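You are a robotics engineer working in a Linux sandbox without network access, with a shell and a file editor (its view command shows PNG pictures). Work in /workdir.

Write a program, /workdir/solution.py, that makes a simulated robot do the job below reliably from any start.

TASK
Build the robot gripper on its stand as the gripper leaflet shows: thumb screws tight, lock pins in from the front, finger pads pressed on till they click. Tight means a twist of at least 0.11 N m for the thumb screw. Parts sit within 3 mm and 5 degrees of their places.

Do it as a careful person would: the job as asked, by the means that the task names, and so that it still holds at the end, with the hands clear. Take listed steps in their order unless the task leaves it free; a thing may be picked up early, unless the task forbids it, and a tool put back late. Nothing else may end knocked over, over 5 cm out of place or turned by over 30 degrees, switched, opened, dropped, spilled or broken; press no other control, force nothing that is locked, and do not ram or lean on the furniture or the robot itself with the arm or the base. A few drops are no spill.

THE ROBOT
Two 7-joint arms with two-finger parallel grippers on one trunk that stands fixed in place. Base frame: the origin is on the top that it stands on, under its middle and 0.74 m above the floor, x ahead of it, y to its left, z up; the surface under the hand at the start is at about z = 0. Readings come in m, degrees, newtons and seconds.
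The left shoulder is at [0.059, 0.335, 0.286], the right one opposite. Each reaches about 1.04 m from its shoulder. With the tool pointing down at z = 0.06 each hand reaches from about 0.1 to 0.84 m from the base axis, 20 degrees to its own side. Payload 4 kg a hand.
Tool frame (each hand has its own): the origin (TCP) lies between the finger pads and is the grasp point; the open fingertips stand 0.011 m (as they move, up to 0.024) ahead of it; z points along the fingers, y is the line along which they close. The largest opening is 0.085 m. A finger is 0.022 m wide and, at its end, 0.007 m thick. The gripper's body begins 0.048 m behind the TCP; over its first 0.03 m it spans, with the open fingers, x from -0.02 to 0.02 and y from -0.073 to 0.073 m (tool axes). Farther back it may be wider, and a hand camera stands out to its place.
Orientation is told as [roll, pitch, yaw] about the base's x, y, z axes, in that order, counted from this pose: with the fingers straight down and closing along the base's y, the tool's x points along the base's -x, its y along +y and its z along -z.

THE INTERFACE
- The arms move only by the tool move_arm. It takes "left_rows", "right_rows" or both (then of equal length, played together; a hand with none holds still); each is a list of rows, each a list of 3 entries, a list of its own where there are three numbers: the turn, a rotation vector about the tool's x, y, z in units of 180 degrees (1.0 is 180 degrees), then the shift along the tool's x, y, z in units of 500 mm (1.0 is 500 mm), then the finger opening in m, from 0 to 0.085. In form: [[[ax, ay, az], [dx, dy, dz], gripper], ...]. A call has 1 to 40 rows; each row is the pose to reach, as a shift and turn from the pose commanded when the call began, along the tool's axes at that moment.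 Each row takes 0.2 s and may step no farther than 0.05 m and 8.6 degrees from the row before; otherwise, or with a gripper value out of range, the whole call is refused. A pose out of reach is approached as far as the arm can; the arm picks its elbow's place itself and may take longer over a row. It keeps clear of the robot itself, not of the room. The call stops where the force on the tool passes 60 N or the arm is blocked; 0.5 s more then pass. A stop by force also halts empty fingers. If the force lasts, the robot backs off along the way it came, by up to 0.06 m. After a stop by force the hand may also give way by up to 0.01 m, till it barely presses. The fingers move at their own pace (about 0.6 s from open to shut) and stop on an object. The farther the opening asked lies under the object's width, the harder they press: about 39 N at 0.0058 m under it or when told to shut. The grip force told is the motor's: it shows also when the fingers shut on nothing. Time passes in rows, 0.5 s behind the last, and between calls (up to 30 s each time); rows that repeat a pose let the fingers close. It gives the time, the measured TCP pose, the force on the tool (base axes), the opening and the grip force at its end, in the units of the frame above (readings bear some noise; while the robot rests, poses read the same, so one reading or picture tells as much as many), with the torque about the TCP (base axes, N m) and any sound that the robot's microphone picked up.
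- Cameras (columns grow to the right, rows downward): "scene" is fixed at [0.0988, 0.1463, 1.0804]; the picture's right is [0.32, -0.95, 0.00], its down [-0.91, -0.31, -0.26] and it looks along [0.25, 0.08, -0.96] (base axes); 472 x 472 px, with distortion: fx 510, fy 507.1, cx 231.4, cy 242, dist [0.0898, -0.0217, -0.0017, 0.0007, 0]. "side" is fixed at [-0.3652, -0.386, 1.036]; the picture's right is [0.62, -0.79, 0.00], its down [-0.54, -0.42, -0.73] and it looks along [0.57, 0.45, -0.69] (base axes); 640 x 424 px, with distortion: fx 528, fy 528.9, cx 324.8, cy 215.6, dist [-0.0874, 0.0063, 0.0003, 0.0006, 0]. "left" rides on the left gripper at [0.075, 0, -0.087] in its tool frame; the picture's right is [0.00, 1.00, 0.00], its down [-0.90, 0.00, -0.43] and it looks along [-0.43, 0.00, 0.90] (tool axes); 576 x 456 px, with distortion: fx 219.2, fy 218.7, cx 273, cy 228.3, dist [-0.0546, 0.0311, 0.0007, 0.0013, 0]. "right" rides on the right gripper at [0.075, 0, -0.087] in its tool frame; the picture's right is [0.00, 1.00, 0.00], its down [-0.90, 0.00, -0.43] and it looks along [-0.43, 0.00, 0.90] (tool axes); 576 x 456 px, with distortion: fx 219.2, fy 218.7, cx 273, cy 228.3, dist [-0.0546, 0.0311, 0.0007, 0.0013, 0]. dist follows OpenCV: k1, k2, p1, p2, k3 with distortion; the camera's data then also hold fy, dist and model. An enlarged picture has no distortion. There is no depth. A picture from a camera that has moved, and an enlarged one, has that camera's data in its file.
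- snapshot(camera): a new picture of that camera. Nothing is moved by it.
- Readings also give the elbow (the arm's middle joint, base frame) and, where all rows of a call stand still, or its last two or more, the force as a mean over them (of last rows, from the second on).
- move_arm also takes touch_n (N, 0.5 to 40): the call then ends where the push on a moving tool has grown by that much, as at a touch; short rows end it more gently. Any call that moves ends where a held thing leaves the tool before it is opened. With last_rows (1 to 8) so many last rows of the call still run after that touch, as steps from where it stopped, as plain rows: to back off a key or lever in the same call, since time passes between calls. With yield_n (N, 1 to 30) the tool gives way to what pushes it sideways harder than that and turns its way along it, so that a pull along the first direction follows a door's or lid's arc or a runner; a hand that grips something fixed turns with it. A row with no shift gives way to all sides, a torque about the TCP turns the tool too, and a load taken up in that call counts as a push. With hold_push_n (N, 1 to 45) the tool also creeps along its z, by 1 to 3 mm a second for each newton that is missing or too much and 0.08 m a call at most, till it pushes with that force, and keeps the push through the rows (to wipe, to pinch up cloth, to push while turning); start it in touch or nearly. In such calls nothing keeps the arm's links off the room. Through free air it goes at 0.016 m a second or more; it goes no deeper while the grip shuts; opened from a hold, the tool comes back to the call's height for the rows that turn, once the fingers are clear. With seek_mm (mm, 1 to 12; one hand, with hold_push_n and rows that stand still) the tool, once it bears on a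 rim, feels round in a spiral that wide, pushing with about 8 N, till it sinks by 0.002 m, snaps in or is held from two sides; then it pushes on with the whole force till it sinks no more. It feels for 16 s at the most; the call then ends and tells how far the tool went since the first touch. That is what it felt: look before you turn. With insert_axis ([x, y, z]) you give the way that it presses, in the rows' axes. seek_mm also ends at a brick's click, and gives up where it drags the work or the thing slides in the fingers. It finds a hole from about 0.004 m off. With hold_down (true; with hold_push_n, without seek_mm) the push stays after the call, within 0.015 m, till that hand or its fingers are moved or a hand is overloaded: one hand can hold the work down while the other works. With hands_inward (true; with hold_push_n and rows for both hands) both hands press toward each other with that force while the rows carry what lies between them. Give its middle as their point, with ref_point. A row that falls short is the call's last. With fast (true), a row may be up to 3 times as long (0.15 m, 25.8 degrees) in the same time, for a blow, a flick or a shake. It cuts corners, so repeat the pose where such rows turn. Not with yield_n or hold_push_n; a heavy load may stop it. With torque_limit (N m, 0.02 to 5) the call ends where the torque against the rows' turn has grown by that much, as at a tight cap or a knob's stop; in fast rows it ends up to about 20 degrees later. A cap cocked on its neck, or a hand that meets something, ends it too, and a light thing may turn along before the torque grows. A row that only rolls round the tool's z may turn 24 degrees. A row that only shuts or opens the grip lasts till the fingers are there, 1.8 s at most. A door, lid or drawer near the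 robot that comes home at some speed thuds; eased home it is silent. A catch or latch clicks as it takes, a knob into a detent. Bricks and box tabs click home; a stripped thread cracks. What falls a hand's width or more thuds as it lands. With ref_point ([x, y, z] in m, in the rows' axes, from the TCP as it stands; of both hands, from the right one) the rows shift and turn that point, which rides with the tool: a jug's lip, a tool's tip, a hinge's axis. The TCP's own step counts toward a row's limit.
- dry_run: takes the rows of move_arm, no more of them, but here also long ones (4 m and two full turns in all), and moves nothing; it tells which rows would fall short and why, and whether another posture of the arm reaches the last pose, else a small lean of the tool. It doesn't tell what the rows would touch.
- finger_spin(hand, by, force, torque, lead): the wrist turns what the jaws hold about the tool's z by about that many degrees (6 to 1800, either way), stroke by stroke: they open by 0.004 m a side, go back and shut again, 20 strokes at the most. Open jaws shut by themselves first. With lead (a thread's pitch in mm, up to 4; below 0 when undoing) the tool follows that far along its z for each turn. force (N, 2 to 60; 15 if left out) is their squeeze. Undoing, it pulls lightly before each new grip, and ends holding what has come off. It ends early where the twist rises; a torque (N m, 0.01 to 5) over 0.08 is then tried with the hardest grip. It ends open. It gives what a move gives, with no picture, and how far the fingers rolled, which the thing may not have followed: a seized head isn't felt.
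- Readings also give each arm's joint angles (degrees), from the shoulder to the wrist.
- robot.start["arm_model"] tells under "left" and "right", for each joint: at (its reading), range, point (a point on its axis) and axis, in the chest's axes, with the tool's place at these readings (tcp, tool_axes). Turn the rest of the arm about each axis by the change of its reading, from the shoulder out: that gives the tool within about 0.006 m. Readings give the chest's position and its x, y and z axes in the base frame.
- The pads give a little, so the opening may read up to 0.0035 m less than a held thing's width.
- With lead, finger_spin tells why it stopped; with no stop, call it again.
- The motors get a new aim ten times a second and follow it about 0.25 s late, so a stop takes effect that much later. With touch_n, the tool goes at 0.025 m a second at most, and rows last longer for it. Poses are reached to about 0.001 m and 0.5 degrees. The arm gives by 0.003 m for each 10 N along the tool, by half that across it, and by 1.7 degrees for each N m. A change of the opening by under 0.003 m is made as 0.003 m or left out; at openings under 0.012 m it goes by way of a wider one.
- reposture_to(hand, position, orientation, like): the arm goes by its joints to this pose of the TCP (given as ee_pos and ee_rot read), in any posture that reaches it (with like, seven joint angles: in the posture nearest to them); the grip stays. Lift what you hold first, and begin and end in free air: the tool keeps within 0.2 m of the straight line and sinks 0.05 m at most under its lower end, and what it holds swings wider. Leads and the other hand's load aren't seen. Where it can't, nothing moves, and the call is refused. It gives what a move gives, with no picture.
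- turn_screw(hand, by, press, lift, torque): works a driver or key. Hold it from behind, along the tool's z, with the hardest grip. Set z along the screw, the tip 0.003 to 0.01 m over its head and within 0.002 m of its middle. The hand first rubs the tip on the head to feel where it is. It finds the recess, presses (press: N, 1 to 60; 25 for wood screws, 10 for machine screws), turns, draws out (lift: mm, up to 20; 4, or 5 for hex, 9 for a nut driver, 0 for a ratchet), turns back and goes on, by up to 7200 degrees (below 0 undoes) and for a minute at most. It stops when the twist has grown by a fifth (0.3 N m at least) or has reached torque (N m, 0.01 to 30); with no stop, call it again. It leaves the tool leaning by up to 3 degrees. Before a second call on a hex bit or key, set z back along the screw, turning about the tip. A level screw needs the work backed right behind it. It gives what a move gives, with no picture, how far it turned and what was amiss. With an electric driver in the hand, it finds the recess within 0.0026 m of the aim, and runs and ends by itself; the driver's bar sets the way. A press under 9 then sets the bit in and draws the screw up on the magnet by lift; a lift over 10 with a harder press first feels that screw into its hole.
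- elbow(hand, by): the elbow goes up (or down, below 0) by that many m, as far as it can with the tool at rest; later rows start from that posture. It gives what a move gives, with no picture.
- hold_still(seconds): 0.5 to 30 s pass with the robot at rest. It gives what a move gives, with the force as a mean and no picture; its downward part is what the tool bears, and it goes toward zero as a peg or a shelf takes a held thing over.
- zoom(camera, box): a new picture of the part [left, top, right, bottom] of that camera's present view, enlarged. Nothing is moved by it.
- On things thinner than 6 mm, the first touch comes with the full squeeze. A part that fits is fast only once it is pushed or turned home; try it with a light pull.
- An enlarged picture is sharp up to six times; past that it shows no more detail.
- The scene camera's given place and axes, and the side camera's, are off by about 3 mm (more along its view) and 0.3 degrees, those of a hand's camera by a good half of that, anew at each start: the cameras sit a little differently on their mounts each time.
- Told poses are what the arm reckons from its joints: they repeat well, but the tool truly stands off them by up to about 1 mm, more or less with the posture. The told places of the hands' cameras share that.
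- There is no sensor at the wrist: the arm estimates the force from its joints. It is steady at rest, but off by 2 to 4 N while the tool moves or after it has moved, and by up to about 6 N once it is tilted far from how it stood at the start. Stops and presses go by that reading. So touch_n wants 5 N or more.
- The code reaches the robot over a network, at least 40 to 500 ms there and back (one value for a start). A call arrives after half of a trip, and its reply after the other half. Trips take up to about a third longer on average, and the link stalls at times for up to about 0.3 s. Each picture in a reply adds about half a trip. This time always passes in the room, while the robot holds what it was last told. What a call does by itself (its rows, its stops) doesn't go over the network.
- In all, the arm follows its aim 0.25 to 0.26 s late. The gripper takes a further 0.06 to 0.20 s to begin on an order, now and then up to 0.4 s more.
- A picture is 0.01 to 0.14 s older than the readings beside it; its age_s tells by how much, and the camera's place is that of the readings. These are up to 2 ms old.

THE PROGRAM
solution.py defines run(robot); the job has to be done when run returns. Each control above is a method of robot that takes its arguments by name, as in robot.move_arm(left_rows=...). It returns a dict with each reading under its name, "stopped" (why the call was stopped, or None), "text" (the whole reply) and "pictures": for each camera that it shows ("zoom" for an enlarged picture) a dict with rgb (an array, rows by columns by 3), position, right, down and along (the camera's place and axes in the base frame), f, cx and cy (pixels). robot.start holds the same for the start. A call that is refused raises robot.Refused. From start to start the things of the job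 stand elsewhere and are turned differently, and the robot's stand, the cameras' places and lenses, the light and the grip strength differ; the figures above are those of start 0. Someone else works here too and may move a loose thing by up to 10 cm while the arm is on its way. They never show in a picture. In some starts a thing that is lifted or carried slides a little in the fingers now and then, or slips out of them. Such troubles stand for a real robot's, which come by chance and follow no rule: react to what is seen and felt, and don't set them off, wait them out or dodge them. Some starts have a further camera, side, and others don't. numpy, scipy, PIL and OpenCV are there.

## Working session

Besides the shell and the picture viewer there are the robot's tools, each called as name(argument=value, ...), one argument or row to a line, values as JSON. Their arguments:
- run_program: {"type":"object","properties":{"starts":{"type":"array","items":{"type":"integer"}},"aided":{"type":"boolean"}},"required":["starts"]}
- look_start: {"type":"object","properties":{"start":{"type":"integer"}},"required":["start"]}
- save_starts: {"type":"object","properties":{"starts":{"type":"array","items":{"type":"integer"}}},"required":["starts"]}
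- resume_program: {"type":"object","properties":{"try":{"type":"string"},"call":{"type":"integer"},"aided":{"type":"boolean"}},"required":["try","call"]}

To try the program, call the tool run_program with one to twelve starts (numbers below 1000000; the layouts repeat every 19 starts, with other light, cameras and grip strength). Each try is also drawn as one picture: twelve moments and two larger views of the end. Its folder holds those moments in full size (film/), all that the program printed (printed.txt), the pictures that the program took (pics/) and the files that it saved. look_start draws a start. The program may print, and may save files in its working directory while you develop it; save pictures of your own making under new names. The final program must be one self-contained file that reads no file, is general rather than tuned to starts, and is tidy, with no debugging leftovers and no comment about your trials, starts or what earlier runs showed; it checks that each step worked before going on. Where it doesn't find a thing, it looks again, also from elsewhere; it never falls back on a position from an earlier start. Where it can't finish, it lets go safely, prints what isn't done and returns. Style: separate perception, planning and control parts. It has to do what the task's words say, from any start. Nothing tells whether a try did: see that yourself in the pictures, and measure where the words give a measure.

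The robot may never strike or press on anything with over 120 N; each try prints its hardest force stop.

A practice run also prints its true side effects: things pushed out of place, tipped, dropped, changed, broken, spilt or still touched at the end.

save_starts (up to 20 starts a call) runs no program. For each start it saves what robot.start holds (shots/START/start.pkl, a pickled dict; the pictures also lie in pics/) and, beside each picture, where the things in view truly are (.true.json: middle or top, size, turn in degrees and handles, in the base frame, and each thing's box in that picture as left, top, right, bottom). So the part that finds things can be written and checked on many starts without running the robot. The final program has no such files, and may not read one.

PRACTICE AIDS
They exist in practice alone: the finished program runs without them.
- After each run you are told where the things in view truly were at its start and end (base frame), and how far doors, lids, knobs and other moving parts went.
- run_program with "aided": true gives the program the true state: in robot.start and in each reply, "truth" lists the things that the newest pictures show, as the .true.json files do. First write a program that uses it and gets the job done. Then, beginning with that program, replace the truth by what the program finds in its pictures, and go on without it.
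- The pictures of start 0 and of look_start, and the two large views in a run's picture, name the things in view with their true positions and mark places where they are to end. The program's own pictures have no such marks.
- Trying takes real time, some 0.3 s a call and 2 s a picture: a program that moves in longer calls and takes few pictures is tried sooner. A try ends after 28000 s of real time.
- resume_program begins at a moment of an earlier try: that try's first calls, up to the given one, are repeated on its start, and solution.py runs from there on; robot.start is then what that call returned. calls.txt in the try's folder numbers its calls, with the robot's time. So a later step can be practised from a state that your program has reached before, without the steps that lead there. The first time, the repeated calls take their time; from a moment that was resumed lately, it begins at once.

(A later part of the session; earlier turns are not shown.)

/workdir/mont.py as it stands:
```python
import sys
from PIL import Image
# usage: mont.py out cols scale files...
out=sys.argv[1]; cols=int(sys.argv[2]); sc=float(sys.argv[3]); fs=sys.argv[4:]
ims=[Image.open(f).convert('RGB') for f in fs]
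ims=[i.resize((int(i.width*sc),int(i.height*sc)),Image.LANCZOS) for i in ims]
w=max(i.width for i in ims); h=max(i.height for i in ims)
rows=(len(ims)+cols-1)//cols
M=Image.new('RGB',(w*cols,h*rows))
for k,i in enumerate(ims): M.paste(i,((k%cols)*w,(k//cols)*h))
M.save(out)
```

```bash
cd /workdir; d=$(ls -d runs/* | tail -1); cat $d/printed.txt; ls $d/pics; cat $d/calls.txt
```

```text
/workdir/runs/003_start2 ['.link', 'solution.py', 'printed.txt', 'pics'] True 2 ['Refused', '__class__', '__delattr__', '__dict__', '__dir__', '__doc__', '__eq__', '__firstlineno__', '__format__', '__ge__', '__getattr__', '__getattribute__', '__getstate__', '__gt__', '__hash__', '__init__', '__init_subclass__', '__le__', '__lt__', '__module__', '__ne__', '__new__', '__reduce__', '__reduce_ex__', '__repr__', '__setattr__', '__sizeof__', '__static_attributes__', '__str__', '__subclasshook__', '__weakref__', '_answer', '_n', 'start']
move 1.560798168182373 [] [-0.8 -0.1  0.1] None
time: 1.8
left_ee_pos: [0.501, 0.4646, 0.3362]
left_ee_rot: [0.0, 0.0, 0.0]
left_force: [0.0, 0.2, 0.2]
left_ft_torque: [-0.06, 0.01, -0.02]
left_width: 0.0852
left_gripper_force: 0.1
left_joint angles: [5.4, 22.2, 34.8, 76.4, -12.5, 85.1, -151.6]
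left_elbow: [0.2231, 0.3209, 0.674]
right_ee_pos: [0.3592, 0.0499, 0.2501]
right_ee_rot: [-0.1, -0.1, 0.0]
right_force: [0.1, 0.0, 1.5]
right_ft_torque: [0.09, 0.0, 0.06]
right_width: 0.0852
right_gripper_force: 0.2
right_joint angles: [38.9, 28.0, -20.3, 82.3, 10.1, 71.5, 119.7]
right_elbow: [0.2161, -0.2121, 0.658]
right joints allow a turn about the tool's z of: [360.0, -100.0]
chest position: [-0.0001, 0.0001, 0.2858]
chest axes: [[1.0, 0.0, 0.0], [0.0, 1.0, 0.0], [0.0, 0.0, 1.0]]
{'stopped': None, 'time': 1.8, 'left_ee_pos': [0.501, 0.4646, 0.3362], 'left_ee_rot': [0.0, 0.0, 0.0], 'left_force': [0.0, 0.2, 0.2], 'left_ft_torque': [-0.06, 0.01, -0.02], 'left_width': 0.0852, 'left_gripper_force': 0.1, 'left_joint angles': [5.4, 22.2, 34.8, 76.4, -12.5, 85.1, -151.6], 'left_elbow': [0.2231, 0.3209, 0.674], 'right_ee_pos': [0.3592, 0.0499, 0.2501], 'right_ee_rot': [-0.1, -0.1, 0.0], 'right_force': [0.1, 0.0, 1.5], 'right_ft_torque': [0.09, 0.0, 0.06], 'right_width': 0.0852, 'right_gripper_force': 0.2, 'right_joint angles': [38.9, 28.0, -20.3, 82.3, 10.1, 71.5, 119.7], 'right_elbow': [0.2161, -0.2121, 0.658], "right joints allow a turn about the tool's z of": [360.0, -100.0], 'chest position': [-0.0001, 0.0001, 0.2858], 'chest axes': [[1.0, 0.0, 0.0], [0.0, 1.0, 0.0], [0.0, 0.0, 1.0]]}
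move 1.2550075054168701 [] [-0.1  0.8  0.2] None
snap 1.0285229682922363 dict_keys(['stopped', 'text', 'taken', 'pictures'])
taken
zoom 0.96848464012146 dict_keys(['stopped', 'text', '2.78 times; it has an f, cx and cy of its own', 'pictures'])
2.78 times; it has an f, cx and cy of its own
dry 1.3464891910552979 dict_keys(['stopped', 'text', 'right hand would fall short', 'pictures'])
right hand would fall short: row 3 (row 3: joint 4 at its end (1 is at the shoulder); short by 0.692 m and 0.0 degrees; no clear posture reaches the last pose from here)
hold 0.9546072483062744 dict_keys(['stopped', 'text', 'time', 'left_ee_pos', 'left_ee_rot', 'left_force', 'left_mean force', 'left_ft_torque', 'left_width', 'left_gripper_force', 'left_joint angles', 'left_elbow', 'right_ee_pos', 'right_ee_rot', 'right_force', 'right_mean force', 'right_ft_torque', 'right_width', 'right_gripper_force', 'right_joint angles', 'right_elbow', 'chest position', 'chest axes', 'pictures'])
time: 5.6
left_ee_pos: [0.5011, 0.4644, 0.3363]
left_ee_rot: [0.0, 0.0, 0.0]
left_force: [0.0, 0.1, 0.2]
left_mean force: [0.03, 0.11, 0.2]
left_ft_torque: [-0.04, 0.03, -0.01]
left_width: 0.0852
left_gripper_force: 0.1
left_joint angles: [5.4, 22.2, 34.7, 76.4, -12.5, 85.1, -151.6]
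left_elbow: [0.2231, 0.3209, 0.674]
right_ee_pos: [0.3605, 0.05, 0.1503]
right_ee_rot: [0.0, -0.1, 0.0]
right_force: [-0.3, -1.0, 1.2]
right_mean force: [-0.34, -1.01, 1.2]
right_ft_torque: [0.18, 0.02, 0.0]
right_width: 0.0852
right_gripper_force: 0.2
right_joint angles: [39.9, 34.2, -18.2, 91.9, 12.3, 55.8, 117.8]
right_elbow: [0.244, -0.1841, 0.6349]
chest position: [-0.0001, 0.0001, 0.2858]
chest axes: [[1.0, 0.0, 0.0], [0.0, 1.0, 0.0], [0.0, 0.0, 1.0]]
rep 8.560719728469849 dict_keys(['stopped', 'text', 'time', 'left_ee_pos', 'left_ee_rot', 'left_force', 'left_ft_torque', 'left_width', 'left_gripper_force', 'left_joint angles', 'left_elbow', 'right_ee_pos', 'right_ee_rot', 'right_force', 'right_ft_torque', 'right_width', 'right_gripper_force', 'right_joint angles', 'right_elbow', 'chest position', 'chest axes', 'pictures'])
time: 18.5
left_ee_pos: [0.5011, 0.4644, 0.3363]
left_ee_rot: [0.0, 0.0, 0.0]
left_force: [0.1, 0.1, 0.2]
left_ft_torque: [-0.06, 0.04, 0.0]
left_width: 0.0852
left_gripper_force: 0.1
left_joint angles: [5.4, 22.2, 34.8, 76.4, -12.5, 85.1, -151.6]
left_elbow: [0.2231, 0.3209, 0.674]
right_ee_pos: [0.3595, 0.0499, 0.2002]
right_ee_rot: [0.1, 0.0, 90.0]
right_force: [0.7, -1.0, 0.3]
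right_ft_torque: [0.29, 0.19, -0.02]
right_width: 0.0852
right_gripper_force: 0.1
right_joint angles: [79.6, 34.0, 45.5, 89.3, -25.5, 67.7, -119.1]
right_elbow: [0.11, -0.0961, 0.6319]
chest position: [-0.0001, 0.0001, 0.2858]
chest axes: [[1.0, 0.0, 0.0], [0.0, 1.0, 0.0], [0.0, 0.0, 1.0]]
move_arm (**given)
zoom (**given)
reposture_to (**given)
000_left.json
000_left.png
000_right.json
000_right.png
000_scene.json
000_scene.png
000_side.json
000_side.png
003_right.json
003_right.png
004_zoom.json
004_zoom.png
1 1.8 s move_arm
2 3.3 s move_arm
3 3.5 s snapshot
4 3.9 s zoom
5 4.3 s dry_run
6 5.6 s hold_still
7 18.5 s reposture_to
```

```bash
cd /workdir; python3 - <<'E'
import pickle,numpy as np
from scipy.spatial.transform import Rotation as Rot
np.set_printoptions(precision=4,suppress=True,linewidth=200)
R0=np.diag([-1.,1,-1])
for s in range(19):
    d=pickle.load(open(f'shots/{s}/start.pkl','rb'))
    print(s,list(d['pictures'].keys()),d['chest position'],d['left_ee_pos'],d['right_ee_pos'],d['left_ee_rot'],d['right_ee_rot'],d['arm_model']['left']['point'][0],d['arm_model']['right']['point'][0])
    for h in ('left','right'):
        p=d['pictures'][h]; R=Rot.from_euler('xyz',d[h+'_ee_rot'],degrees=True).as_matrix()@R0
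        print('   ',h,R.T@(p['position']-np.array(d[h+'_ee_pos'])),R.T@p['along'],R.T@p['right'],p['f'],p.get('fy'),p['cx'],p['cy'],p.get('dist'),p['rgb'].shape)
    p=d['pictures']['scene'];print('    scene',p['position'],p['along'],p['f'],p['rgb'].shape,p.get('model'),p.get('dist'))
E
python3 mont.py tmp/a.png 4 0.8 shots/{1,2,3,4,5,6,7,8,9,10,11,13}/pics/000_right.png
```

```text
0 ['scene', 'right', 'left', 'side'] [0.0, 0.0001, 0.2859] [0.4012, 0.5235, 0.3204] [0.3756, 0.0219, 0.3263] [0.0, 0.0, 0.1] [0.0, 0.0, 0.0] [0.06, 0.33, -0.1283] [0.06, -0.33, -0.1283]
    left [ 0.0734  0.0006 -0.0874] [-0.4312  0.0009  0.9023] [0.0026 1.     0.0002] 219.2 218.7 273.0 228.3 [-0.0546  0.0311  0.0007  0.0013  0.    ] (456, 576, 3)
    right [ 0.0761 -0.0013 -0.0876] [-0.4309  0.0018  0.9024] [ 0.0028  1.     -0.0006] 219.2 218.7 273.0 228.3 [-0.0546  0.0311  0.0007  0.0013  0.    ] (456, 576, 3)
    scene [0.0988 0.1463 1.0804] [ 0.2505  0.0844 -0.9644] 510.0 (472, 472, 3) radial [ 0.0898 -0.0217 -0.0017  0.0007  0.    ]
1 ['scene', 'right', 'left', 'side'] [-0.0002, 0.0, 0.2855] [0.4356, 0.6138, 0.3071] [0.3762, 0.0082, 0.3187] [0.0, 0.0, 0.0] [0.0, 0.0, 0.0] [0.06, 0.33, -0.1283] [0.06, -0.33, -0.1283]
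    left [ 0.0732 -0.0001 -0.0873] [-0.4307  0.0008  0.9025] [ 0.0004  1.     -0.0007] 219.2 218.7 273.0 228.3 [-0.0546  0.0311  0.0007  0.0013  0.    ] (456, 576, 3)
    right [ 0.0763 -0.0007 -0.0878] [-0.4303  0.0001  0.9027] [0.0002 1.     0.0001] 219.2 218.7 273.0 228.3 [-0.0546  0.0311  0.0007  0.0013  0.    ] (456, 576, 3)
    scene [0.3393 0.1847 1.058 ] [-0.156   0.1773 -0.9717] 444.1 (472, 472, 3) radial [ 0.0898 -0.0217 -0.0017  0.0007  0.    ]
2 ['scene', 'right', 'left', 'side'] [-0.0001, 0.0001, 0.2858] [0.5011, 0.4644, 0.3363] [0.4535, -0.0784, 0.3371] [0.0, 0.0, 0.0] [0.0, -0.1, -0.1] [0.06, 0.33, -0.1283] [0.06, -0.33, -0.1283]
    left [ 0.0741  0.0005 -0.0874] [-0.4303  0.0003  0.9028] [ 0.0004  1.     -0.0002] 219.2 218.7 273.0 228.3 [-0.0546  0.0311  0.0007  0.0013  0.    ] (456, 576, 3)
    right [ 0.076  -0.0009 -0.0877] [-0.4301  0.0003  0.9028] [0.001  1.     0.0003] 219.2 218.7 273.0 228.3 [-0.0546  0.0311  0.0007  0.0013  0.    ] (456, 576, 3)
    scene [0.0504 0.0957 1.1054] [ 0.1841 -0.0104 -0.9828] 529.5 (472, 472, 3) radial [ 0.0898 -0.0217 -0.0017  0.0007  0.    ]
3 ['scene', 'right', 'left', 'side'] [0.0, 0.0001, 0.2859] [0.4778, 0.3672, 0.331] [0.4507, -0.0918, 0.3111] [0.0, -0.1, 0.0] [0.0, 0.0, 0.0] [0.06, 0.33, -0.1283] [0.06, -0.33, -0.1283]
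    left [ 0.0732  0.0009 -0.0874] [-0.4288  0.0009  0.9033] [ 0.0002  1.     -0.0009] 219.2 218.7 273.0 228.3 [-0.0546  0.0311  0.0007  0.0013  0.    ] (456, 576, 3)
    right [ 0.0761 -0.0011 -0.0877] [-0.4293 -0.0001  0.9032] [-0.0001  1.      0.0001] 219.2 218.7 273.0 228.3 [-0.0546  0.0311  0.0007  0.0013  0.    ] (456, 576, 3)
    scene [0.0516 0.0194 1.1513] [ 0.1244  0.027  -0.9919] 467.6 (472, 472, 3) radial [ 0.0898 -0.0217 -0.0017  0.0007  0.    ]
4 ['scene', 'right', 'left', 'side'] [0.0, 0.0, 0.2857] [0.3726, 0.5043, 0.314] [0.3745, 0.0386, 0.2852] [0.1, 0.0, 0.0] [-0.1, -0.1, 0.2] [0.06, 0.33, -0.1283] [0.06, -0.33, -0.1283]
    left [ 0.0746 -0.0013 -0.0874] [-0.4313 -0.0011  0.9022] [-0.0003  1.      0.001 ] 219.2 218.7 273.0 228.3 [-0.0546  0.0311  0.0007  0.0013  0.    ] (456, 576, 3)
    right [ 0.076   0.0007 -0.0877] [-0.4316 -0.0007  0.902 ] [-0.0005  1.      0.0007] 219.2 218.7 273.0 228.3 [-0.0546  0.0311  0.0007  0.0013  0.    ] (456, 576, 3)
    scene [0.3038 0.1644 1.1278] [-0.0064  0.0956 -0.9954] 474.4 (472, 472, 3) radial [ 0.0898 -0.0217 -0.0017  0.0007  0.    ]
5 ['scene', 'right', 'left', 'side'] [0.0001, -0.0001, 0.2859] [0.46, 0.2888, 0.2696] [0.3666, -0.0855, 0.3699] [0.0, 0.0, 0.0] [0.0, 0.0, 0.0] [0.06, 0.33, -0.1283] [0.06, -0.33, -0.1283]
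    left [ 0.0738 -0.0017 -0.0876] [-0.4303  0.0013  0.9027] [ 0.0003  1.     -0.0013] 219.2 218.7 273.0 228.3 [-0.0546  0.0311  0.0007  0.0013  0.    ] (456, 576, 3)
    right [ 0.0765  0.0007 -0.0876] [-0.4309  0.0007  0.9024] [ 0.0006  1.     -0.0006] 219.2 218.7 273.0 228.3 [-0.0546  0.0311  0.0007  0.0013  0.    ] (456, 576, 3)
    scene [-0.0825 -0.1087  1.0778] [ 0.3188  0.1029 -0.9422] 540.4 (472, 472, 3) radial [ 0.0898 -0.0217 -0.0017  0.0007  0.    ]
6 ['scene', 'right', 'left', 'side'] [-0.0001, 0.0001, 0.2859] [0.4315, 0.1595, 0.3134] [0.4361, -0.1438, 0.3072] [0.0, -0.1, 0.0] [-0.1, 0.1, 0.1] [0.06, 0.33, -0.1283] [0.06, -0.33, -0.1283]
    left [ 0.0757  0.0014 -0.0873] [-0.4293  0.0009  0.9032] [ 0.001   1.     -0.0006] 219.2 218.7 273.0 228.3 [-0.0546  0.0311  0.0007  0.0013  0.    ] (456, 576, 3)
    right [ 0.0743 -0.0005 -0.0879] [-0.4286  0.0021  0.9036] [ 0.0015  1.     -0.0016] 219.2 218.7 273.0 228.3 [-0.0546  0.0311  0.0007  0.0013  0.    ] (456, 576, 3)
    scene [0.1755 0.1446 1.0867] [ 0.059  -0.2044 -0.9771] 519.4 (472, 472, 3) radial [ 0.0898 -0.0217 -0.0017  0.0007  0.    ]
7 ['scene', 'right', 'left', 'side'] [0.0, -0.0001, 0.2857] [0.4156, 0.1978, 0.331] [0.3687, -0.0753, 0.366] [0.1, -0.2, 0.0] [0.1, 0.0, 0.0] [0.06, 0.33, -0.1283] [0.06, -0.33, -0.1283]
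    left [ 0.0747  0.0018 -0.0873] [-0.4321  0.0004  0.9018] [-0.0003  1.     -0.0007] 219.2 218.7 273.0 228.3 [-0.0546  0.0311  0.0007  0.0013  0.    ] (456, 576, 3)
    right [ 0.0746 -0.0015 -0.0876] [-0.4321  0.0002  0.9018] [ 0.      1.     -0.0002] 219.2 218.7 273.0 228.3 [-0.0546  0.0311  0.0007  0.0013  0.    ] (456, 576, 3)
    scene [ 0.0265 -0.0564  1.0768] [ 0.2263  0.0529 -0.9726] 536.8 (472, 472, 3) radial [ 0.0898 -0.0217 -0.0017  0.0007  0.    ]
8 ['scene', 'right', 'left', 'side'] [0.0, -0.0001, 0.2858] [0.4251, 0.3399, 0.3132] [0.4525, -0.0827, 0.3568] [0.0, -0.1, 0.1] [0.1, 0.0, 0.1] [0.06, 0.33, -0.1283] [0.06, -0.33, -0.1283]
    left [ 0.0739 -0.0006 -0.0872] [-0.4281  0.0012  0.9036] [ 0.0008  1.     -0.0009] 219.2 218.7 273.0 228.3 [-0.0546  0.0311  0.0007  0.0013  0.    ] (456, 576, 3)
    right [ 0.0761  0.0001 -0.0872] [-0.4288  0.0005  0.9034] [-0.0002  1.     -0.0008] 219.2 218.7 273.0 228.3 [-0.0546  0.0311  0.0007  0.0013  0.    ] (456, 576, 3)
    scene [-0.0804 -0.0755  1.0471] [ 0.4053  0.0902 -0.9097] 544.9 (472, 472, 3) radial [ 0.0898 -0.0217 -0.0017  0.0007  0.    ]
9 ['scene', 'right', 'left', 'side'] [0.0001, -0.0, 0.2857] [0.5425, 0.0291, 0.3161] [0.4253, -0.4029, 0.3072] [0.0, 0.0, 0.1] [-0.1, 0.0, -0.1] [0.06, 0.33, -0.1283] [0.06, -0.33, -0.1283]
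    left [ 0.0758 -0.0014 -0.0872] [-0.4313 -0.0006  0.9023] [-0.0003  1.      0.0006] 219.2 218.7 273.0 228.3 [-0.0546  0.0311  0.0007  0.0013  0.    ] (456, 576, 3)
    right [ 0.0748  0.0012 -0.0876] [-0.4308  0.0003  0.9024] [ 0.0008  1.     -0.    ] 219.2 218.7 273.0 228.3 [-0.0546  0.0311  0.0007  0.0013  0.    ] (456, 576, 3)
    scene [ 0.1317 -0.0869  1.0388] [ 0.1161 -0.0619 -0.9913] 464.3 (472, 472, 3) radial [ 0.0898 -0.0217 -0.0017  0.0007  0.    ]
10 ['scene', 'right', 'left', 'side'] [0.0, 0.0, 0.2857] [0.4146, 0.4968, 0.3526] [0.3759, 0.0121, 0.2912] [0.0, 0.0, 0.0] [0.0, 0.0, 0.1] [0.06, 0.33, -0.1283] [0.06, -0.33, -0.1283]
    left [ 0.0769  0.0001 -0.0874] [-0.4292 -0.0004  0.9032] [0.0001 1.     0.0005] 219.2 218.7 273.0 228.3 [-0.0546  0.0311  0.0007  0.0013  0.    ] (456, 576, 3)
    right [ 0.074   0.0006 -0.0874] [-0.4294  0.0002  0.9032] [-0.0004  1.     -0.0004] 219.2 218.7 273.0 228.3 [-0.0546  0.0311  0.0007  0.0013  0.    ] (456, 576, 3)
    scene [-0.0965  0.1407  1.0911] [ 0.3709  0.031  -0.9281] 470.0 (472, 472, 3) radial [ 0.0898 -0.0217 -0.0017  0.0007  0.    ]
11 ['scene', 'right', 'left', 'side'] [-0.0001, -0.0002, 0.2856] [0.4739, 0.2647, 0.3112] [0.4318, -0.1582, 0.3273] [-0.1, 0.0, -0.1] [0.0, 0.0, 0.0] [0.06, 0.33, -0.1283] [0.06, -0.33, -0.1283]
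    left [ 0.0737  0.0014 -0.0873] [-0.4305  0.0018  0.9026] [ 0.0004  1.     -0.0018] 219.2 218.7 273.0 228.3 [-0.0546  0.0311  0.0007  0.0013  0.    ] (456, 576, 3)
    right [ 0.0758 -0.0013 -0.0875] [-0.4301  0.0018  0.9028] [ 0.0005  1.     -0.0018] 219.2 218.7 273.0 228.3 [-0.0546  0.0311  0.0007  0.0013  0.    ] (456, 576, 3)
    scene [ 0.0284 -0.1516  1.0288] [ 0.32    0.1582 -0.9341] 538.4 (472, 472, 3) radial [ 0.0898 -0.0217 -0.0017  0.0007  0.    ]
12 ['scene', 'right', 'left', 'side'] [0.0, -0.0001, 0.286] [0.3771, 0.4736, 0.3296] [0.374, 0.0409, 0.3571] [-0.1, 0.1, -0.1] [0.0, 0.0, 0.0] [0.06, 0.33, -0.1283] [0.06, -0.33, -0.1283]
    left [ 0.0741  0.0003 -0.0873] [-0.4309 -0.002   0.9024] [-0.0005  1.      0.0019] 219.2 218.7 273.0 228.3 [-0.0546  0.0311  0.0007  0.0013  0.    ] (456, 576, 3)
    right [ 0.0758 -0.0007 -0.0876] [-0.4298 -0.0018  0.9029] [-0.0005  1.      0.0017] 219.2 218.7 273.0 228.3 [-0.0546  0.0311  0.0007  0.0013  0.    ] (456, 576, 3)
    scene [0.2899 0.1374 1.0952] [-0.0255  0.1693 -0.9852] 554.5 (472, 472, 3) radial [ 0.0898 -0.0217 -0.0017  0.0007  0.    ]
13 ['scene', 'right', 'left', 'side'] [-0.0, -0.0001, 0.2857] [0.3775, 0.5702, 0.3735] [0.3715, 0.0613, 0.2465] [0.1, -0.1, 0.2] [0.2, 0.0, 0.0] [0.06, 0.33, -0.1283] [0.06, -0.33, -0.1283]
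    left [ 0.0763 -0.0003 -0.0872] [-0.4309 -0.0013  0.9024] [-0.0018  1.      0.0004] 219.2 218.7 273.0 228.3 [-0.0546  0.0311  0.0007  0.0013  0.    ] (456, 576, 3)
    right [ 0.0743  0.001  -0.0874] [-0.4311 -0.0019  0.9023] [-0.0019  1.      0.0013] 219.2 218.7 273.0 228.3 [-0.0546  0.0311  0.0007  0.0013  0.    ] (456, 576, 3)
    scene [0.0909 0.1315 1.0772] [ 0.242   0.0288 -0.9698] 343.3 (472, 472, 3) radial [ 0.0898 -0.0217 -0.0017  0.0007  0.    ]
14 ['scene', 'right', 'left', 'side'] [-0.0, 0.0, 0.2858] [0.458, 0.0353, 0.3643] [0.3695, -0.2743, 0.3552] [0.0, 0.0, 0.0] [0.0, -0.1, 0.0] [0.06, 0.33, -0.1283] [0.06, -0.33, -0.1283]
    left [ 0.0766 -0.0002 -0.0873] [-0.4307 -0.0006  0.9025] [-0.0014  1.      0.    ] 219.2 218.7 273.0 228.3 [-0.0546  0.0311  0.0007  0.0013  0.    ] (456, 576, 3)
    right [ 0.0743  0.0008 -0.0872] [-0.4309 -0.0004  0.9024] [-0.0009  1.      0.0001] 219.2 218.7 273.0 228.3 [-0.0546  0.0311  0.0007  0.0013  0.    ] (456, 576, 3)
    scene [ 0.0776 -0.0298  1.0466] [ 0.1965 -0.0791 -0.9773] 533.6 (472, 472, 3) radial [ 0.0898 -0.0217 -0.0017  0.0007  0.    ]
15 ['scene', 'right', 'left', 'side'] [-0.0001, -0.0001, 0.2858] [0.431, 0.3311, 0.2927] [0.4532, -0.0781, 0.3613] [0.0, -0.1, 0.1] [0.0, 0.0, 0.0] [0.06, 0.33, -0.1283] [0.06, -0.33, -0.1283]
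    left [ 0.0761  0.0003 -0.0875] [-0.4297 -0.0008  0.9031] [-0.0002  1.      0.0007] 219.2 218.7 273.0 228.3 [-0.0546  0.0311  0.0007  0.0013  0.    ] (456, 576, 3)
    right [ 0.0741  0.0004 -0.0876] [-0.4303 -0.0003  0.9027] [-0.0002  1.      0.0004] 219.2 218.7 273.0 228.3 [-0.0546  0.0311  0.0007  0.0013  0.    ] (456, 576, 3)
    scene [-0.0725 -0.0865  1.0762] [ 0.3303  0.1078 -0.9377] 571.2 (472, 472, 3) radial [ 0.0898 -0.0217 -0.0017  0.0007  0.    ]
16 ['scene', 'right', 'left', 'side'] [-0.0, -0.0001, 0.2858] [0.5429, 0.0049, 0.2813] [0.4343, -0.3265, 0.2759] [0.0, 0.0, 0.1] [0.0, 0.0, 0.0] [0.06, 0.33, -0.1283] [0.06, -0.33, -0.1283]
    left [ 0.0737  0.001  -0.0874] [-0.4296 -0.0018  0.903 ] [-0.0017  1.      0.0012] 219.2 218.7 273.0 228.3 [-0.0546  0.0311  0.0007  0.0013  0.    ] (456, 576, 3)
    right [ 0.0754 -0.0013 -0.0873] [-0.4302 -0.001   0.9028] [0.0004 1.     0.0012] 219.2 218.7 273.0 228.3 [-0.0546  0.0311  0.0007  0.0013  0.    ] (456, 576, 3)
    scene [ 0.0004 -0.321   1.0052] [ 0.3576  0.2325 -0.9045] 484.8 (472, 472, 3) radial [ 0.0898 -0.0217 -0.0017  0.0007  0.    ]
17 ['scene', 'right', 'left', 'side'] [-0.0, 0.0001, 0.2857] [0.4376, 0.4709, 0.3504] [0.3723, 0.0517, 0.2468] [0.1, 0.0, -0.1] [0.1, 0.0, 0.1] [0.06, 0.33, -0.1283] [0.06, -0.33, -0.1283]
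    left [ 0.0746 -0.0016 -0.0873] [-0.4301  0.0007  0.9028] [ 0.0004  1.     -0.0006] 219.2 218.7 273.0 228.3 [-0.0546  0.0311  0.0007  0.0013  0.    ] (456, 576, 3)
    right [ 0.076   0.0012 -0.0876] [-0.4307  0.0002  0.9025] [-0.      1.     -0.0002] 219.2 218.7 273.0 228.3 [-0.0546  0.0311  0.0007  0.0013  0.    ] (456, 576, 3)
    scene [-0.2211  0.9002  0.6733] [ 0.5582 -0.5661 -0.6066] 493.3 (472, 472, 3) radial [ 0.0898 -0.0217 -0.0017  0.0007  0.    ]
18 ['scene', 'right', 'left', 'side'] [-0.0001, -0.0001, 0.2857] [0.4651, 0.281, 0.3169] [0.4395, -0.1348, 0.3103] [0.0, 0.0, 0.1] [0.0, 0.0, 0.1] [0.06, 0.33, -0.1283] [0.06, -0.33, -0.1283]
    left [ 0.0742  0.0015 -0.0874] [-0.4302 -0.0015  0.9027] [-0.0017  1.      0.0008] 219.2 218.7 273.0 228.3 [-0.0546  0.0311  0.0007  0.0013  0.    ] (456, 576, 3)
    right [ 0.0752 -0.001  -0.0876] [-0.4298 -0.0013  0.9029] [-0.0021  1.      0.0004] 219.2 218.7 273.0 228.3 [-0.0546  0.0311  0.0007  0.0013  0.    ] (456, 576, 3)
    scene [-0.0432  0.086   1.0971] [ 0.2116 -0.0601 -0.9755] 455.6 (472, 472, 3) radial [ 0.0898 -0.0217 -0.0017  0.0007  0.    ]
```

View /workdir/tmp/a.png

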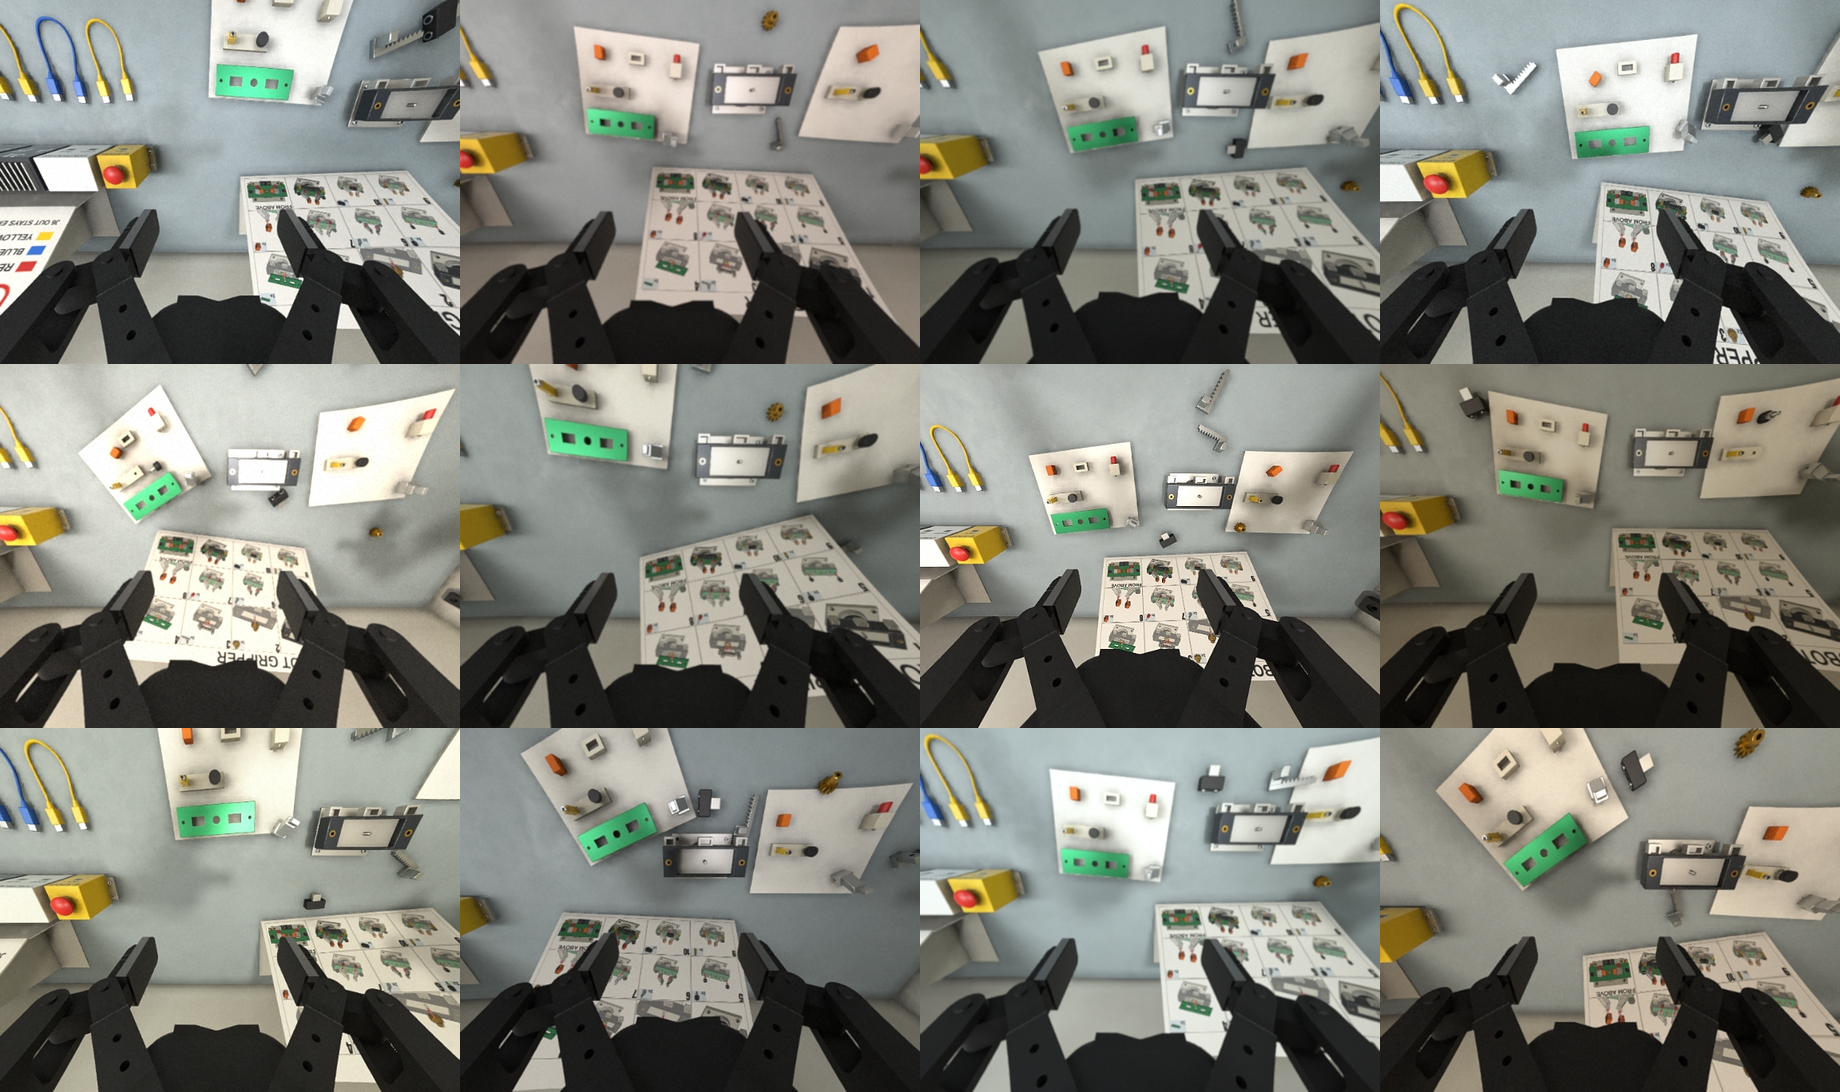

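```bash
cd /workdir; python3 - <<'E'
import pickle,numpy as np,cv2
ref=None
for s in range(19):
    d=pickle.load(open(f'shots/{s}/start.pkl','rb'))
    out=[]
    for h in ('left','right'):
        g=cv2.cvtColor(d['pictures'][h]['rgb'],cv2.COLOR_RGB2GRAY).astype(np.float32)
        g=np.minimum(g,60)
        if ref is None: ref=g
        for (x0,y0,x1,y1) in ((120,250,220,350),(330,250,450,350),(200,350,350,420)):
            a=ref[y0:y1,x0:x1];b=g[y0:y1,x0:x1]
            W=np.eye(2,3,dtype=np.float32)
            try: _,W=cv2.findTransformECC(a,b,W,cv2.MOTION_TRANSLATION)
            except Exception as e: W[:]=np.nan
            out.append(np.round(W[:,2],2).tolist())
    print(s,[[round(x,2) for x in o] for o in out])
E
```

```text
0 [[-0.0, 0.0], [0.0, 0.0], [-0.0, 0.0], [2.58, 3.35], [1.71, 3.85], [3.09, 4.87]]
1 [[-2.09, 3.22], [-1.17, 3.42], [-2.84, 4.94], [1.19, 4.53], [-2.82, 4.51], [-0.83, 4.99]]
2 [[3.59, 7.76], [-3.04, 8.45], [0.19, 7.83], [-5.66, 8.64], [-6.1, 10.07], [-9.93, 11.92]]
3 [[1.09, 5.19], [-0.77, 4.96], [0.51, 5.83], [3.62, 2.93], [-4.1, 4.73], [-1.49, 1.38]]
4 [[-1.95, 7.51], [-2.86, 7.87], [-4.31, 9.8], [-4.79, 5.36], [-2.71, 5.56], [-6.03, 8.04]]
5 [[-8.3, 3.8], [-4.63, 4.49], [-10.04, 7.4], [-9.09, 2.53], [-1.55, 2.71], [-7.49, 5.85]]
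6 [[2.91, 2.72], [-3.08, 2.45], [-0.34, 0.54], [-4.24, 5.58], [2.21, 6.77], [-2.36, 11.52]]
7 [[-1.32, -0.14], [-3.27, 0.05], [-3.87, -0.79], [5.38, -3.76], [-4.89, -3.99], [0.83, -9.29]]
8 [[-7.63, 1.02], [0.62, 1.05], [-4.48, 5.28], [-3.62, 5.09], [0.13, 5.25], [-2.72, 9.36]]
9 [[-3.29, 3.08], [-2.18, 3.0], [-3.9, 4.37], [-2.13, 4.71], [-2.16, 4.49], [-3.56, 6.27]]
10 [[-2.4, 6.28], [1.78, 6.81], [-0.66, 10.82], [0.22, -1.88], [-1.84, -2.68], [-0.66, -3.98]]
11 [[2.59, 2.79], [1.7, 1.98], [4.14, 2.52], [-3.97, 9.18], [1.37, 3.31], [1.13, 17.28]]
12 [[-7.24, 9.0], [-1.66, 10.5], [-6.66, 16.27], [3.36, -1.55], [-4.7, -2.27], [-1.71, -5.69]]
13 [[0.33, 1.62], [2.34, 1.15], [2.53, 2.55], [-1.33, 3.34], [-4.79, 3.81], [-5.0, 3.12]]
14 [[-6.26, -0.16], [-8.24, 0.64], [-12.1, -0.08], [-2.57, 7.21], [-0.85, 7.32], [-2.53, 10.64]]
15 [[-0.2, 1.54], [-2.42, 2.06], [-3.69, 0.98], [0.91, 0.34], [-7.03, 0.55], [-5.32, -2.95]]
16 [[-2.48, 5.27], [2.88, 5.03], [0.69, 9.83], [-5.22, 1.24], [1.21, 1.63], [-2.92, 4.79]]
17 [[3.16, 6.51], [0.29, 6.38], [2.88, 6.82], [-3.29, 2.46], [-3.55, 2.64], [-5.92, 3.61]]
18 [[-4.16, 4.96], [-5.02, 4.5], [-7.32, 6.17], [-3.67, 4.41], [5.05, 4.5], [0.66, 10.22]]
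```

```bash
mkdir -p /workdir/dev; cd /workdir; cat > dev/xl.py <<'E'
import numpy as np, time, pickle
from scipy.spatial.transform import Rotation as Rot
np.set_printoptions(precision=4,suppress=True,linewidth=200)
R0=np.diag([-1.,1,-1])
def rpy(r): return Rot.from_euler('xyz',r,degrees=True).as_matrix()@R0
def Rz(a): return Rot.from_euler('z',a,degrees=True).as_matrix()
class X:
    def __init__(s,robot):
        s.r=robot; s.last=robot.start; s.cmd={}; s.g={}; s.log=[]; s.mount={}; s.pics=[]
        for h in('left','right'):
            s.cmd[h]=s.pose(h); s.g[h]=0.085 if s.last[h+'_width']>0.08 else 0.0
        s.intr=dict(f=219.2,fy=218.7,cx=273,cy=228.3,dist=[-0.0546,0.0311,0.0007,0.0013,0])
    def pose(s,h): return np.array(s.last[h+'_ee_pos']),rpy(s.last[h+'_ee_rot'])
    def path(s,h,poses,g=None,settle=0,**k):
        if g is not None: s.g[h]=g
        seq=[]; pa,Ra=s.cmd[h]
        for p,R in poses:
            p=np.array(p,float); w=Rot.from_matrix(Ra.T@R).as_rotvec()
            n=int(max(1,np.ceil(np.linalg.norm(p-pa)/0.045),np.ceil(np.degrees(np.linalg.norm(w))/8.3)))
            seq+=[(pa+(p-pa)*i/n,Ra@Rot.from_rotvec(w*i/n).as_matrix()) for i in range(1,n+1)]
            pa,Ra=p,R
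        seq+=[seq[-1]]*settle
        while seq:
            p0,Rc=s.cmd[h]; rows=[]
            for p,R in seq[:40]:
                w=Rot.from_matrix(Rc.T@R).as_rotvec()
                if np.linalg.norm(w)>3.0: break
                rows.append([list(w/np.pi),list(Rc.T@(p-p0)/0.5),s.g[h]])
            s.last=s.r.move_arm(**{h+'_rows':rows},**k)
            s.cmd[h]=seq[len(rows)-1]; seq=seq[len(rows):]
            e=(s.pose(h)[0]-s.cmd[h][0])*1000
            print('mv',h,s.last['time'],s.pose(h)[0],s.last[h+'_ee_rot'],'err',np.round(e,1),'q',s.last[h+'_joint angles'],'F',s.last[h+'_force'],'w',s.last[h+'_width'],s.last['stopped'])
            s.log.append((h,{k:v for k,v in s.last.items() if k not in('pictures',)}))
            if s.last['stopped'] or np.linalg.norm(e)>5:
                print(s.last['text']); s.cmd[h]=s.pose(h); break
        return s.last
    def go(s,h,p,R,**k): return s.path(h,[(p,R)],**k)
    def camR(s): return np.array([[0,1,0],[-0.9025,0,-0.4305],[-0.4305,0,0.9025]]).T
    def zoom(s,h,P,rad,tag=''):
        import cv2
        p,R=s.pose(h); C=p+R@np.array([0.075,0,-0.0875]); Rc=R@s.camR()
        x=Rc.T@(np.array(P)-C); u=273+219.2*x[0]/x[2]; v=228.3+219*x[1]/x[2]
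        hw=max(48,219*rad/x[2]*1.26); hh=hw*456/576
        hw=min(hw,287);hh=min(hh,227)
        u=np.clip(u,hw,576-hw); v=np.clip(v,hh,456-hh)
        r=s.r.zoom(camera=h,box=[int(u-hw),int(v-hh),int(u+hw),int(v+hh)])
        s.pics.append(dict(tag=tag,hand=h,pose=(p,R),width=s.last[h+'_width'],pic=r['pictures']['zoom'],truth=r.get('truth')))
    def snap(s,h,tag=''):
        r=s.r.snapshot(camera=h)
        s.pics.append(dict(tag=tag,hand=h,pose=s.pose(h) if h in('left','right') else None,width=s.last.get(h+'_width'),pic=r['pictures'][h],truth=r.get('truth')))
    def view(s,h,P,yaw,tilt,d,**k):
        "camera looks at P; tilt>0 leans the camera further off the vertical"
        R=Rz(yaw)@Rot.from_euler('y',-tilt,degrees=True).as_matrix()@R0
        C=np.array(P)-d*(R@np.array([-0.15,0,0.989]))
        return C-R@np.array([0.075,0,-0.0875]),R
    def save(s,name='x.pkl'): pickle.dump(dict(log=s.log,pics=s.pics),open(name,'wb'))
E
cat > solution.py <<'E'
import sys; sys.path.insert(0,'/workdir/dev')
from xl import *
def run(robot):
    x=X(robot)
    x.go('left',[0.42,0.35,0.33],rpy([0,0,0]))
    x.snap('scene')
    for h in ('left','right'):
        x.snap(h,'open')
    r=robot.zoom(camera='scene',box=[160,160,260,260]); x.pics.append(dict(tag='sc',pic=r['pictures']['zoom']))
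    h='right'
    H=np.array([0.35,-0.11,0.05])
    for yaw in (0,-90,-180,-270):
        p,R=x.view(h,H,yaw,0,0.19)
        x.go(h,p,R,settle=3); x.zoom(h,H,0.085,f'housing {yaw}')
    things=dict(finger=[0.349,-0.277,0.042],pin=[0.209,-0.302,0.026],screw=[0.273,-0.43,0.03],cover=[0.336,-0.405,0.019],pad=[0.209,-0.452,0.019],rack=[0.211,-0.138,0.018])
    x.go(h,[0.3,-0.2,0.25],rpy([0,0,-180]))
    for k,(n,P) in enumerate(things.items()):
        for yaw in ((-180,-90,0) if k%2==0 else (0,-90,-180)):
            p,R=x.view(h,P,yaw,0,0.18)
            x.go(h,p,R,settle=3); x.zoom(h,P,0.08 if n=='cover' else 0.045,f'{n} {yaw}')
    x.save()
E
```

```text
(no output)
```

run_program(
  starts=[9],
)

```text
start 9: the program ran to its end; ended at 83 s after 50 calls; force stops 0; side effects: none; picture: runs/004_start9/film.png
truly, at the start (base frame, m): jaw rack middle [0.422, 0.002, 0.018], turned -122.0 degrees; gripper finger middle [0.293, 0.185, 0.042], turned -95.0 degrees; lock pin middle [0.168, 0.18, 0.026], turned -95.0 degrees; jaw sensor middle [0.21, 0.015, 0.033], turned -95.0 degrees; jaw rack middle [0.211, -0.138, 0.018], turned -74.0 degrees; gripper finger middle [0.349, -0.277, 0.042], turned 155.0 degrees; lock pin middle [0.209, -0.302, 0.026], turned -86.0 degrees; jaw sensor middle [0.275, -0.459, 0.033], turned -86.0 degrees; jaw pinion middle [0.163, -0.01, 0.02], turned -11.0 degrees; gripper cover middle [0.336, -0.405, 0.019], turned -86.0 degrees; wrist camera middle [0.508, -0.17, 0.01], turned 95.0 degrees; finger pad middle [0.149, 0.045, 0.019], turned 6.0 degrees; thumb screw middle [0.214, 0.067, 0.027], turned 85.0 degrees; finger pad middle [0.209, -0.452, 0.019], turned -86.0 degrees; thumb screw middle [0.272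, -0.407, 0.027], turned 94.0 degrees; gripper leaflet middle [0.644, -0.075, 0.133], turned -85.0 degrees
truly, at the end (base frame, m): jaw rack middle [0.422, 0.002, 0.018], turned -122.0 degrees; gripper finger middle [0.293, 0.185, 0.042], turned -95.0 degrees; lock pin middle [0.168, 0.18, 0.026], turned -95.0 degrees; jaw sensor middle [0.21, 0.015, 0.033], turned -95.0 degrees; jaw rack middle [0.211, -0.138, 0.018], turned -74.0 degrees; gripper finger middle [0.349, -0.277, 0.042], turned 155.0 degrees; lock pin middle [0.209, -0.302, 0.026], turned -86.0 degrees; jaw sensor middle [0.275, -0.459, 0.033], turned -86.0 degrees; jaw pinion middle [0.163, -0.01, 0.02], turned -11.0 degrees; gripper cover middle [0.336, -0.405, 0.019], turned -86.0 degrees; wrist camera middle [0.508, -0.17, 0.01], turned 95.0 degrees; finger pad middle [0.149, 0.045, 0.019], turned 6.0 degrees; thumb screw middle [0.214, 0.067, 0.027], turned 85.0 degrees; finger pad middle [0.209, -0.452, 0.019], turned -86.0 degrees; thumb screw middle [0.272, -0.407, 0.027], turned 94.0 degrees; left parts board middle [0.213, 0.097, 0.018], turned -95.0 degrees
 48.9 [ 0.3212 -0.4295  0.1205] [0.0, 0.1, -0.1] err [ 0.2  0.5 -0. ] q [-74.8, 55.7, -93.2, 130.4, 60.8, 70.8, 128.5] F [-0.8, -0.8, 0.5] w 0.0853 None
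mv right 51.3 [ 0.3835 -0.4045  0.109 ] [-0.1, 0.1, -0.1] err [-0.5  0.5 -0.5] q [-62.7, 57.9, -86.9, 122.4, 63.3, 71.2, 125.7] F [-1.3, -1.0, 1.1] w 0.0853 None
mv right 55.4 [ 0.3358 -0.4528  0.1093] [0.0, -0.1, -89.9] err [-0.2  0.2 -0.2] q [-73.6, 41.2, -73.2, 127.6, 52.7, 52.5, 56.9] F [-0.3, 0.1, -0.2] w 0.0853 None
mv right 59.4 [ 0.2878 -0.405   0.1097] [0.2, -0.3, -179.9] err [-0.2  0.   0.2] q [-60.4, 20.7, -52.3, 137.8, 31.2, 33.3, -16.8] F [1.7, 0.3, 1.1] w 0.0853 None
mv right 62.7 [ 0.2241 -0.429   0.1099] [-0.1, -0.2, 179.9] err [63.1 23.   0.4] q [-92.1, 36.0, -86.7, 145.0, 53.0, 47.1, -36.3] F [0.3, 0.2, 0.2] w 0.0853 None
time: 62.7
left_ee_pos: [0.4209, 0.3497, 0.3297]
left_ee_rot: [0.0, 0.0, 0.0]
left_force: [1.0, -0.8, 0.4]
left_ft_torque: [0.14, 0.15, -0.05]
left_width: 0.0853
left_gripper_force: 0.0
left_joint angles: [-38.5, 10.8, -42.3, 93.4, 7.4, 78.7, 175.2]
left_elbow: [0.1139, 0.382, 0.7001]
right_ee_pos: [0.2241, -0.429, 0.1099]
right_ee_rot: [-0.1, -0.2, 179.9]
right_force: [0.3, 0.2, 0.2]
right_ft_torque: [0.17, 0.09, -0.15]
right_width: 0.0853
right_gripper_force: 0.1
right_joint angles: [-92.1, 36.0, -86.7, 145.0, 53.0, 47.1, -36.3]
right_elbow: [0.0399, -0.571, 0.63]
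right hand out of reach, approached as far as the arm can: row 3 (row 3: joint 4 at its end (1 is at the shoulder); short by 0.033 m and 0.0 degrees)
right joints allow a turn about the tool's z of: [180.0, -230.0]
chest position: [0.0001, -0.0, 0.2857]
chest axes: [[1.0, 0.0, 0.0], [0.0, 1.0, 0.0], [0.0, 0.0, 1.0]]
mv right 66.7 [ 0.209  -0.5005  0.1102] [0.1, -0.1, -90.0] err [-0.  -0.5  0.7] q [-102.4, 63.5, -103.6, 139.9, 62.9, 78.1, 52.2] F [-0.2, 0.4, 0.3] w 0.0853 None
mv right 70.8 [ 0.2575 -0.4522  0.1103] [0.0, 0.2, 0.1] err [ 0.5 -0.2  0.8] q [-79.9, 75.6, -112.5, 138.8, 63.5, 93.3, 117.5] F [-0.8, -0.6, -0.3] w 0.0853 None
mv right 74.1 [ 0.2582 -0.138   0.1083] [-0.1, 0.1, 0.0] err [-0.8  0.  -0.2] q [-9.4, 55.2, -90.3, 131.8, 62.3, 67.8, 63.0] F [-0.4, -0.5, 0.6] w 0.0853 None
mv right 78.4 [ 0.2101 -0.1862  0.1084] [-0.2, -0.1, -89.8] err [-0.9 -0.2 -0.1] q [-14.2, 31.0, -77.8, 142.7, 48.9, 41.7, -12.2] F [1.1, 0.7, 0.5] w 0.0853 None
mv right 82.6 [ 0.1623 -0.139   0.1081] [0.3, -0.1, -179.8] err [-0.7 -1.  -0.4] q [21.0, 16.8, -48.5, 141.6, 25.9, 29.8, -91.0] F [-0.1, 0.4, 0.8] w 0.0853 None
```

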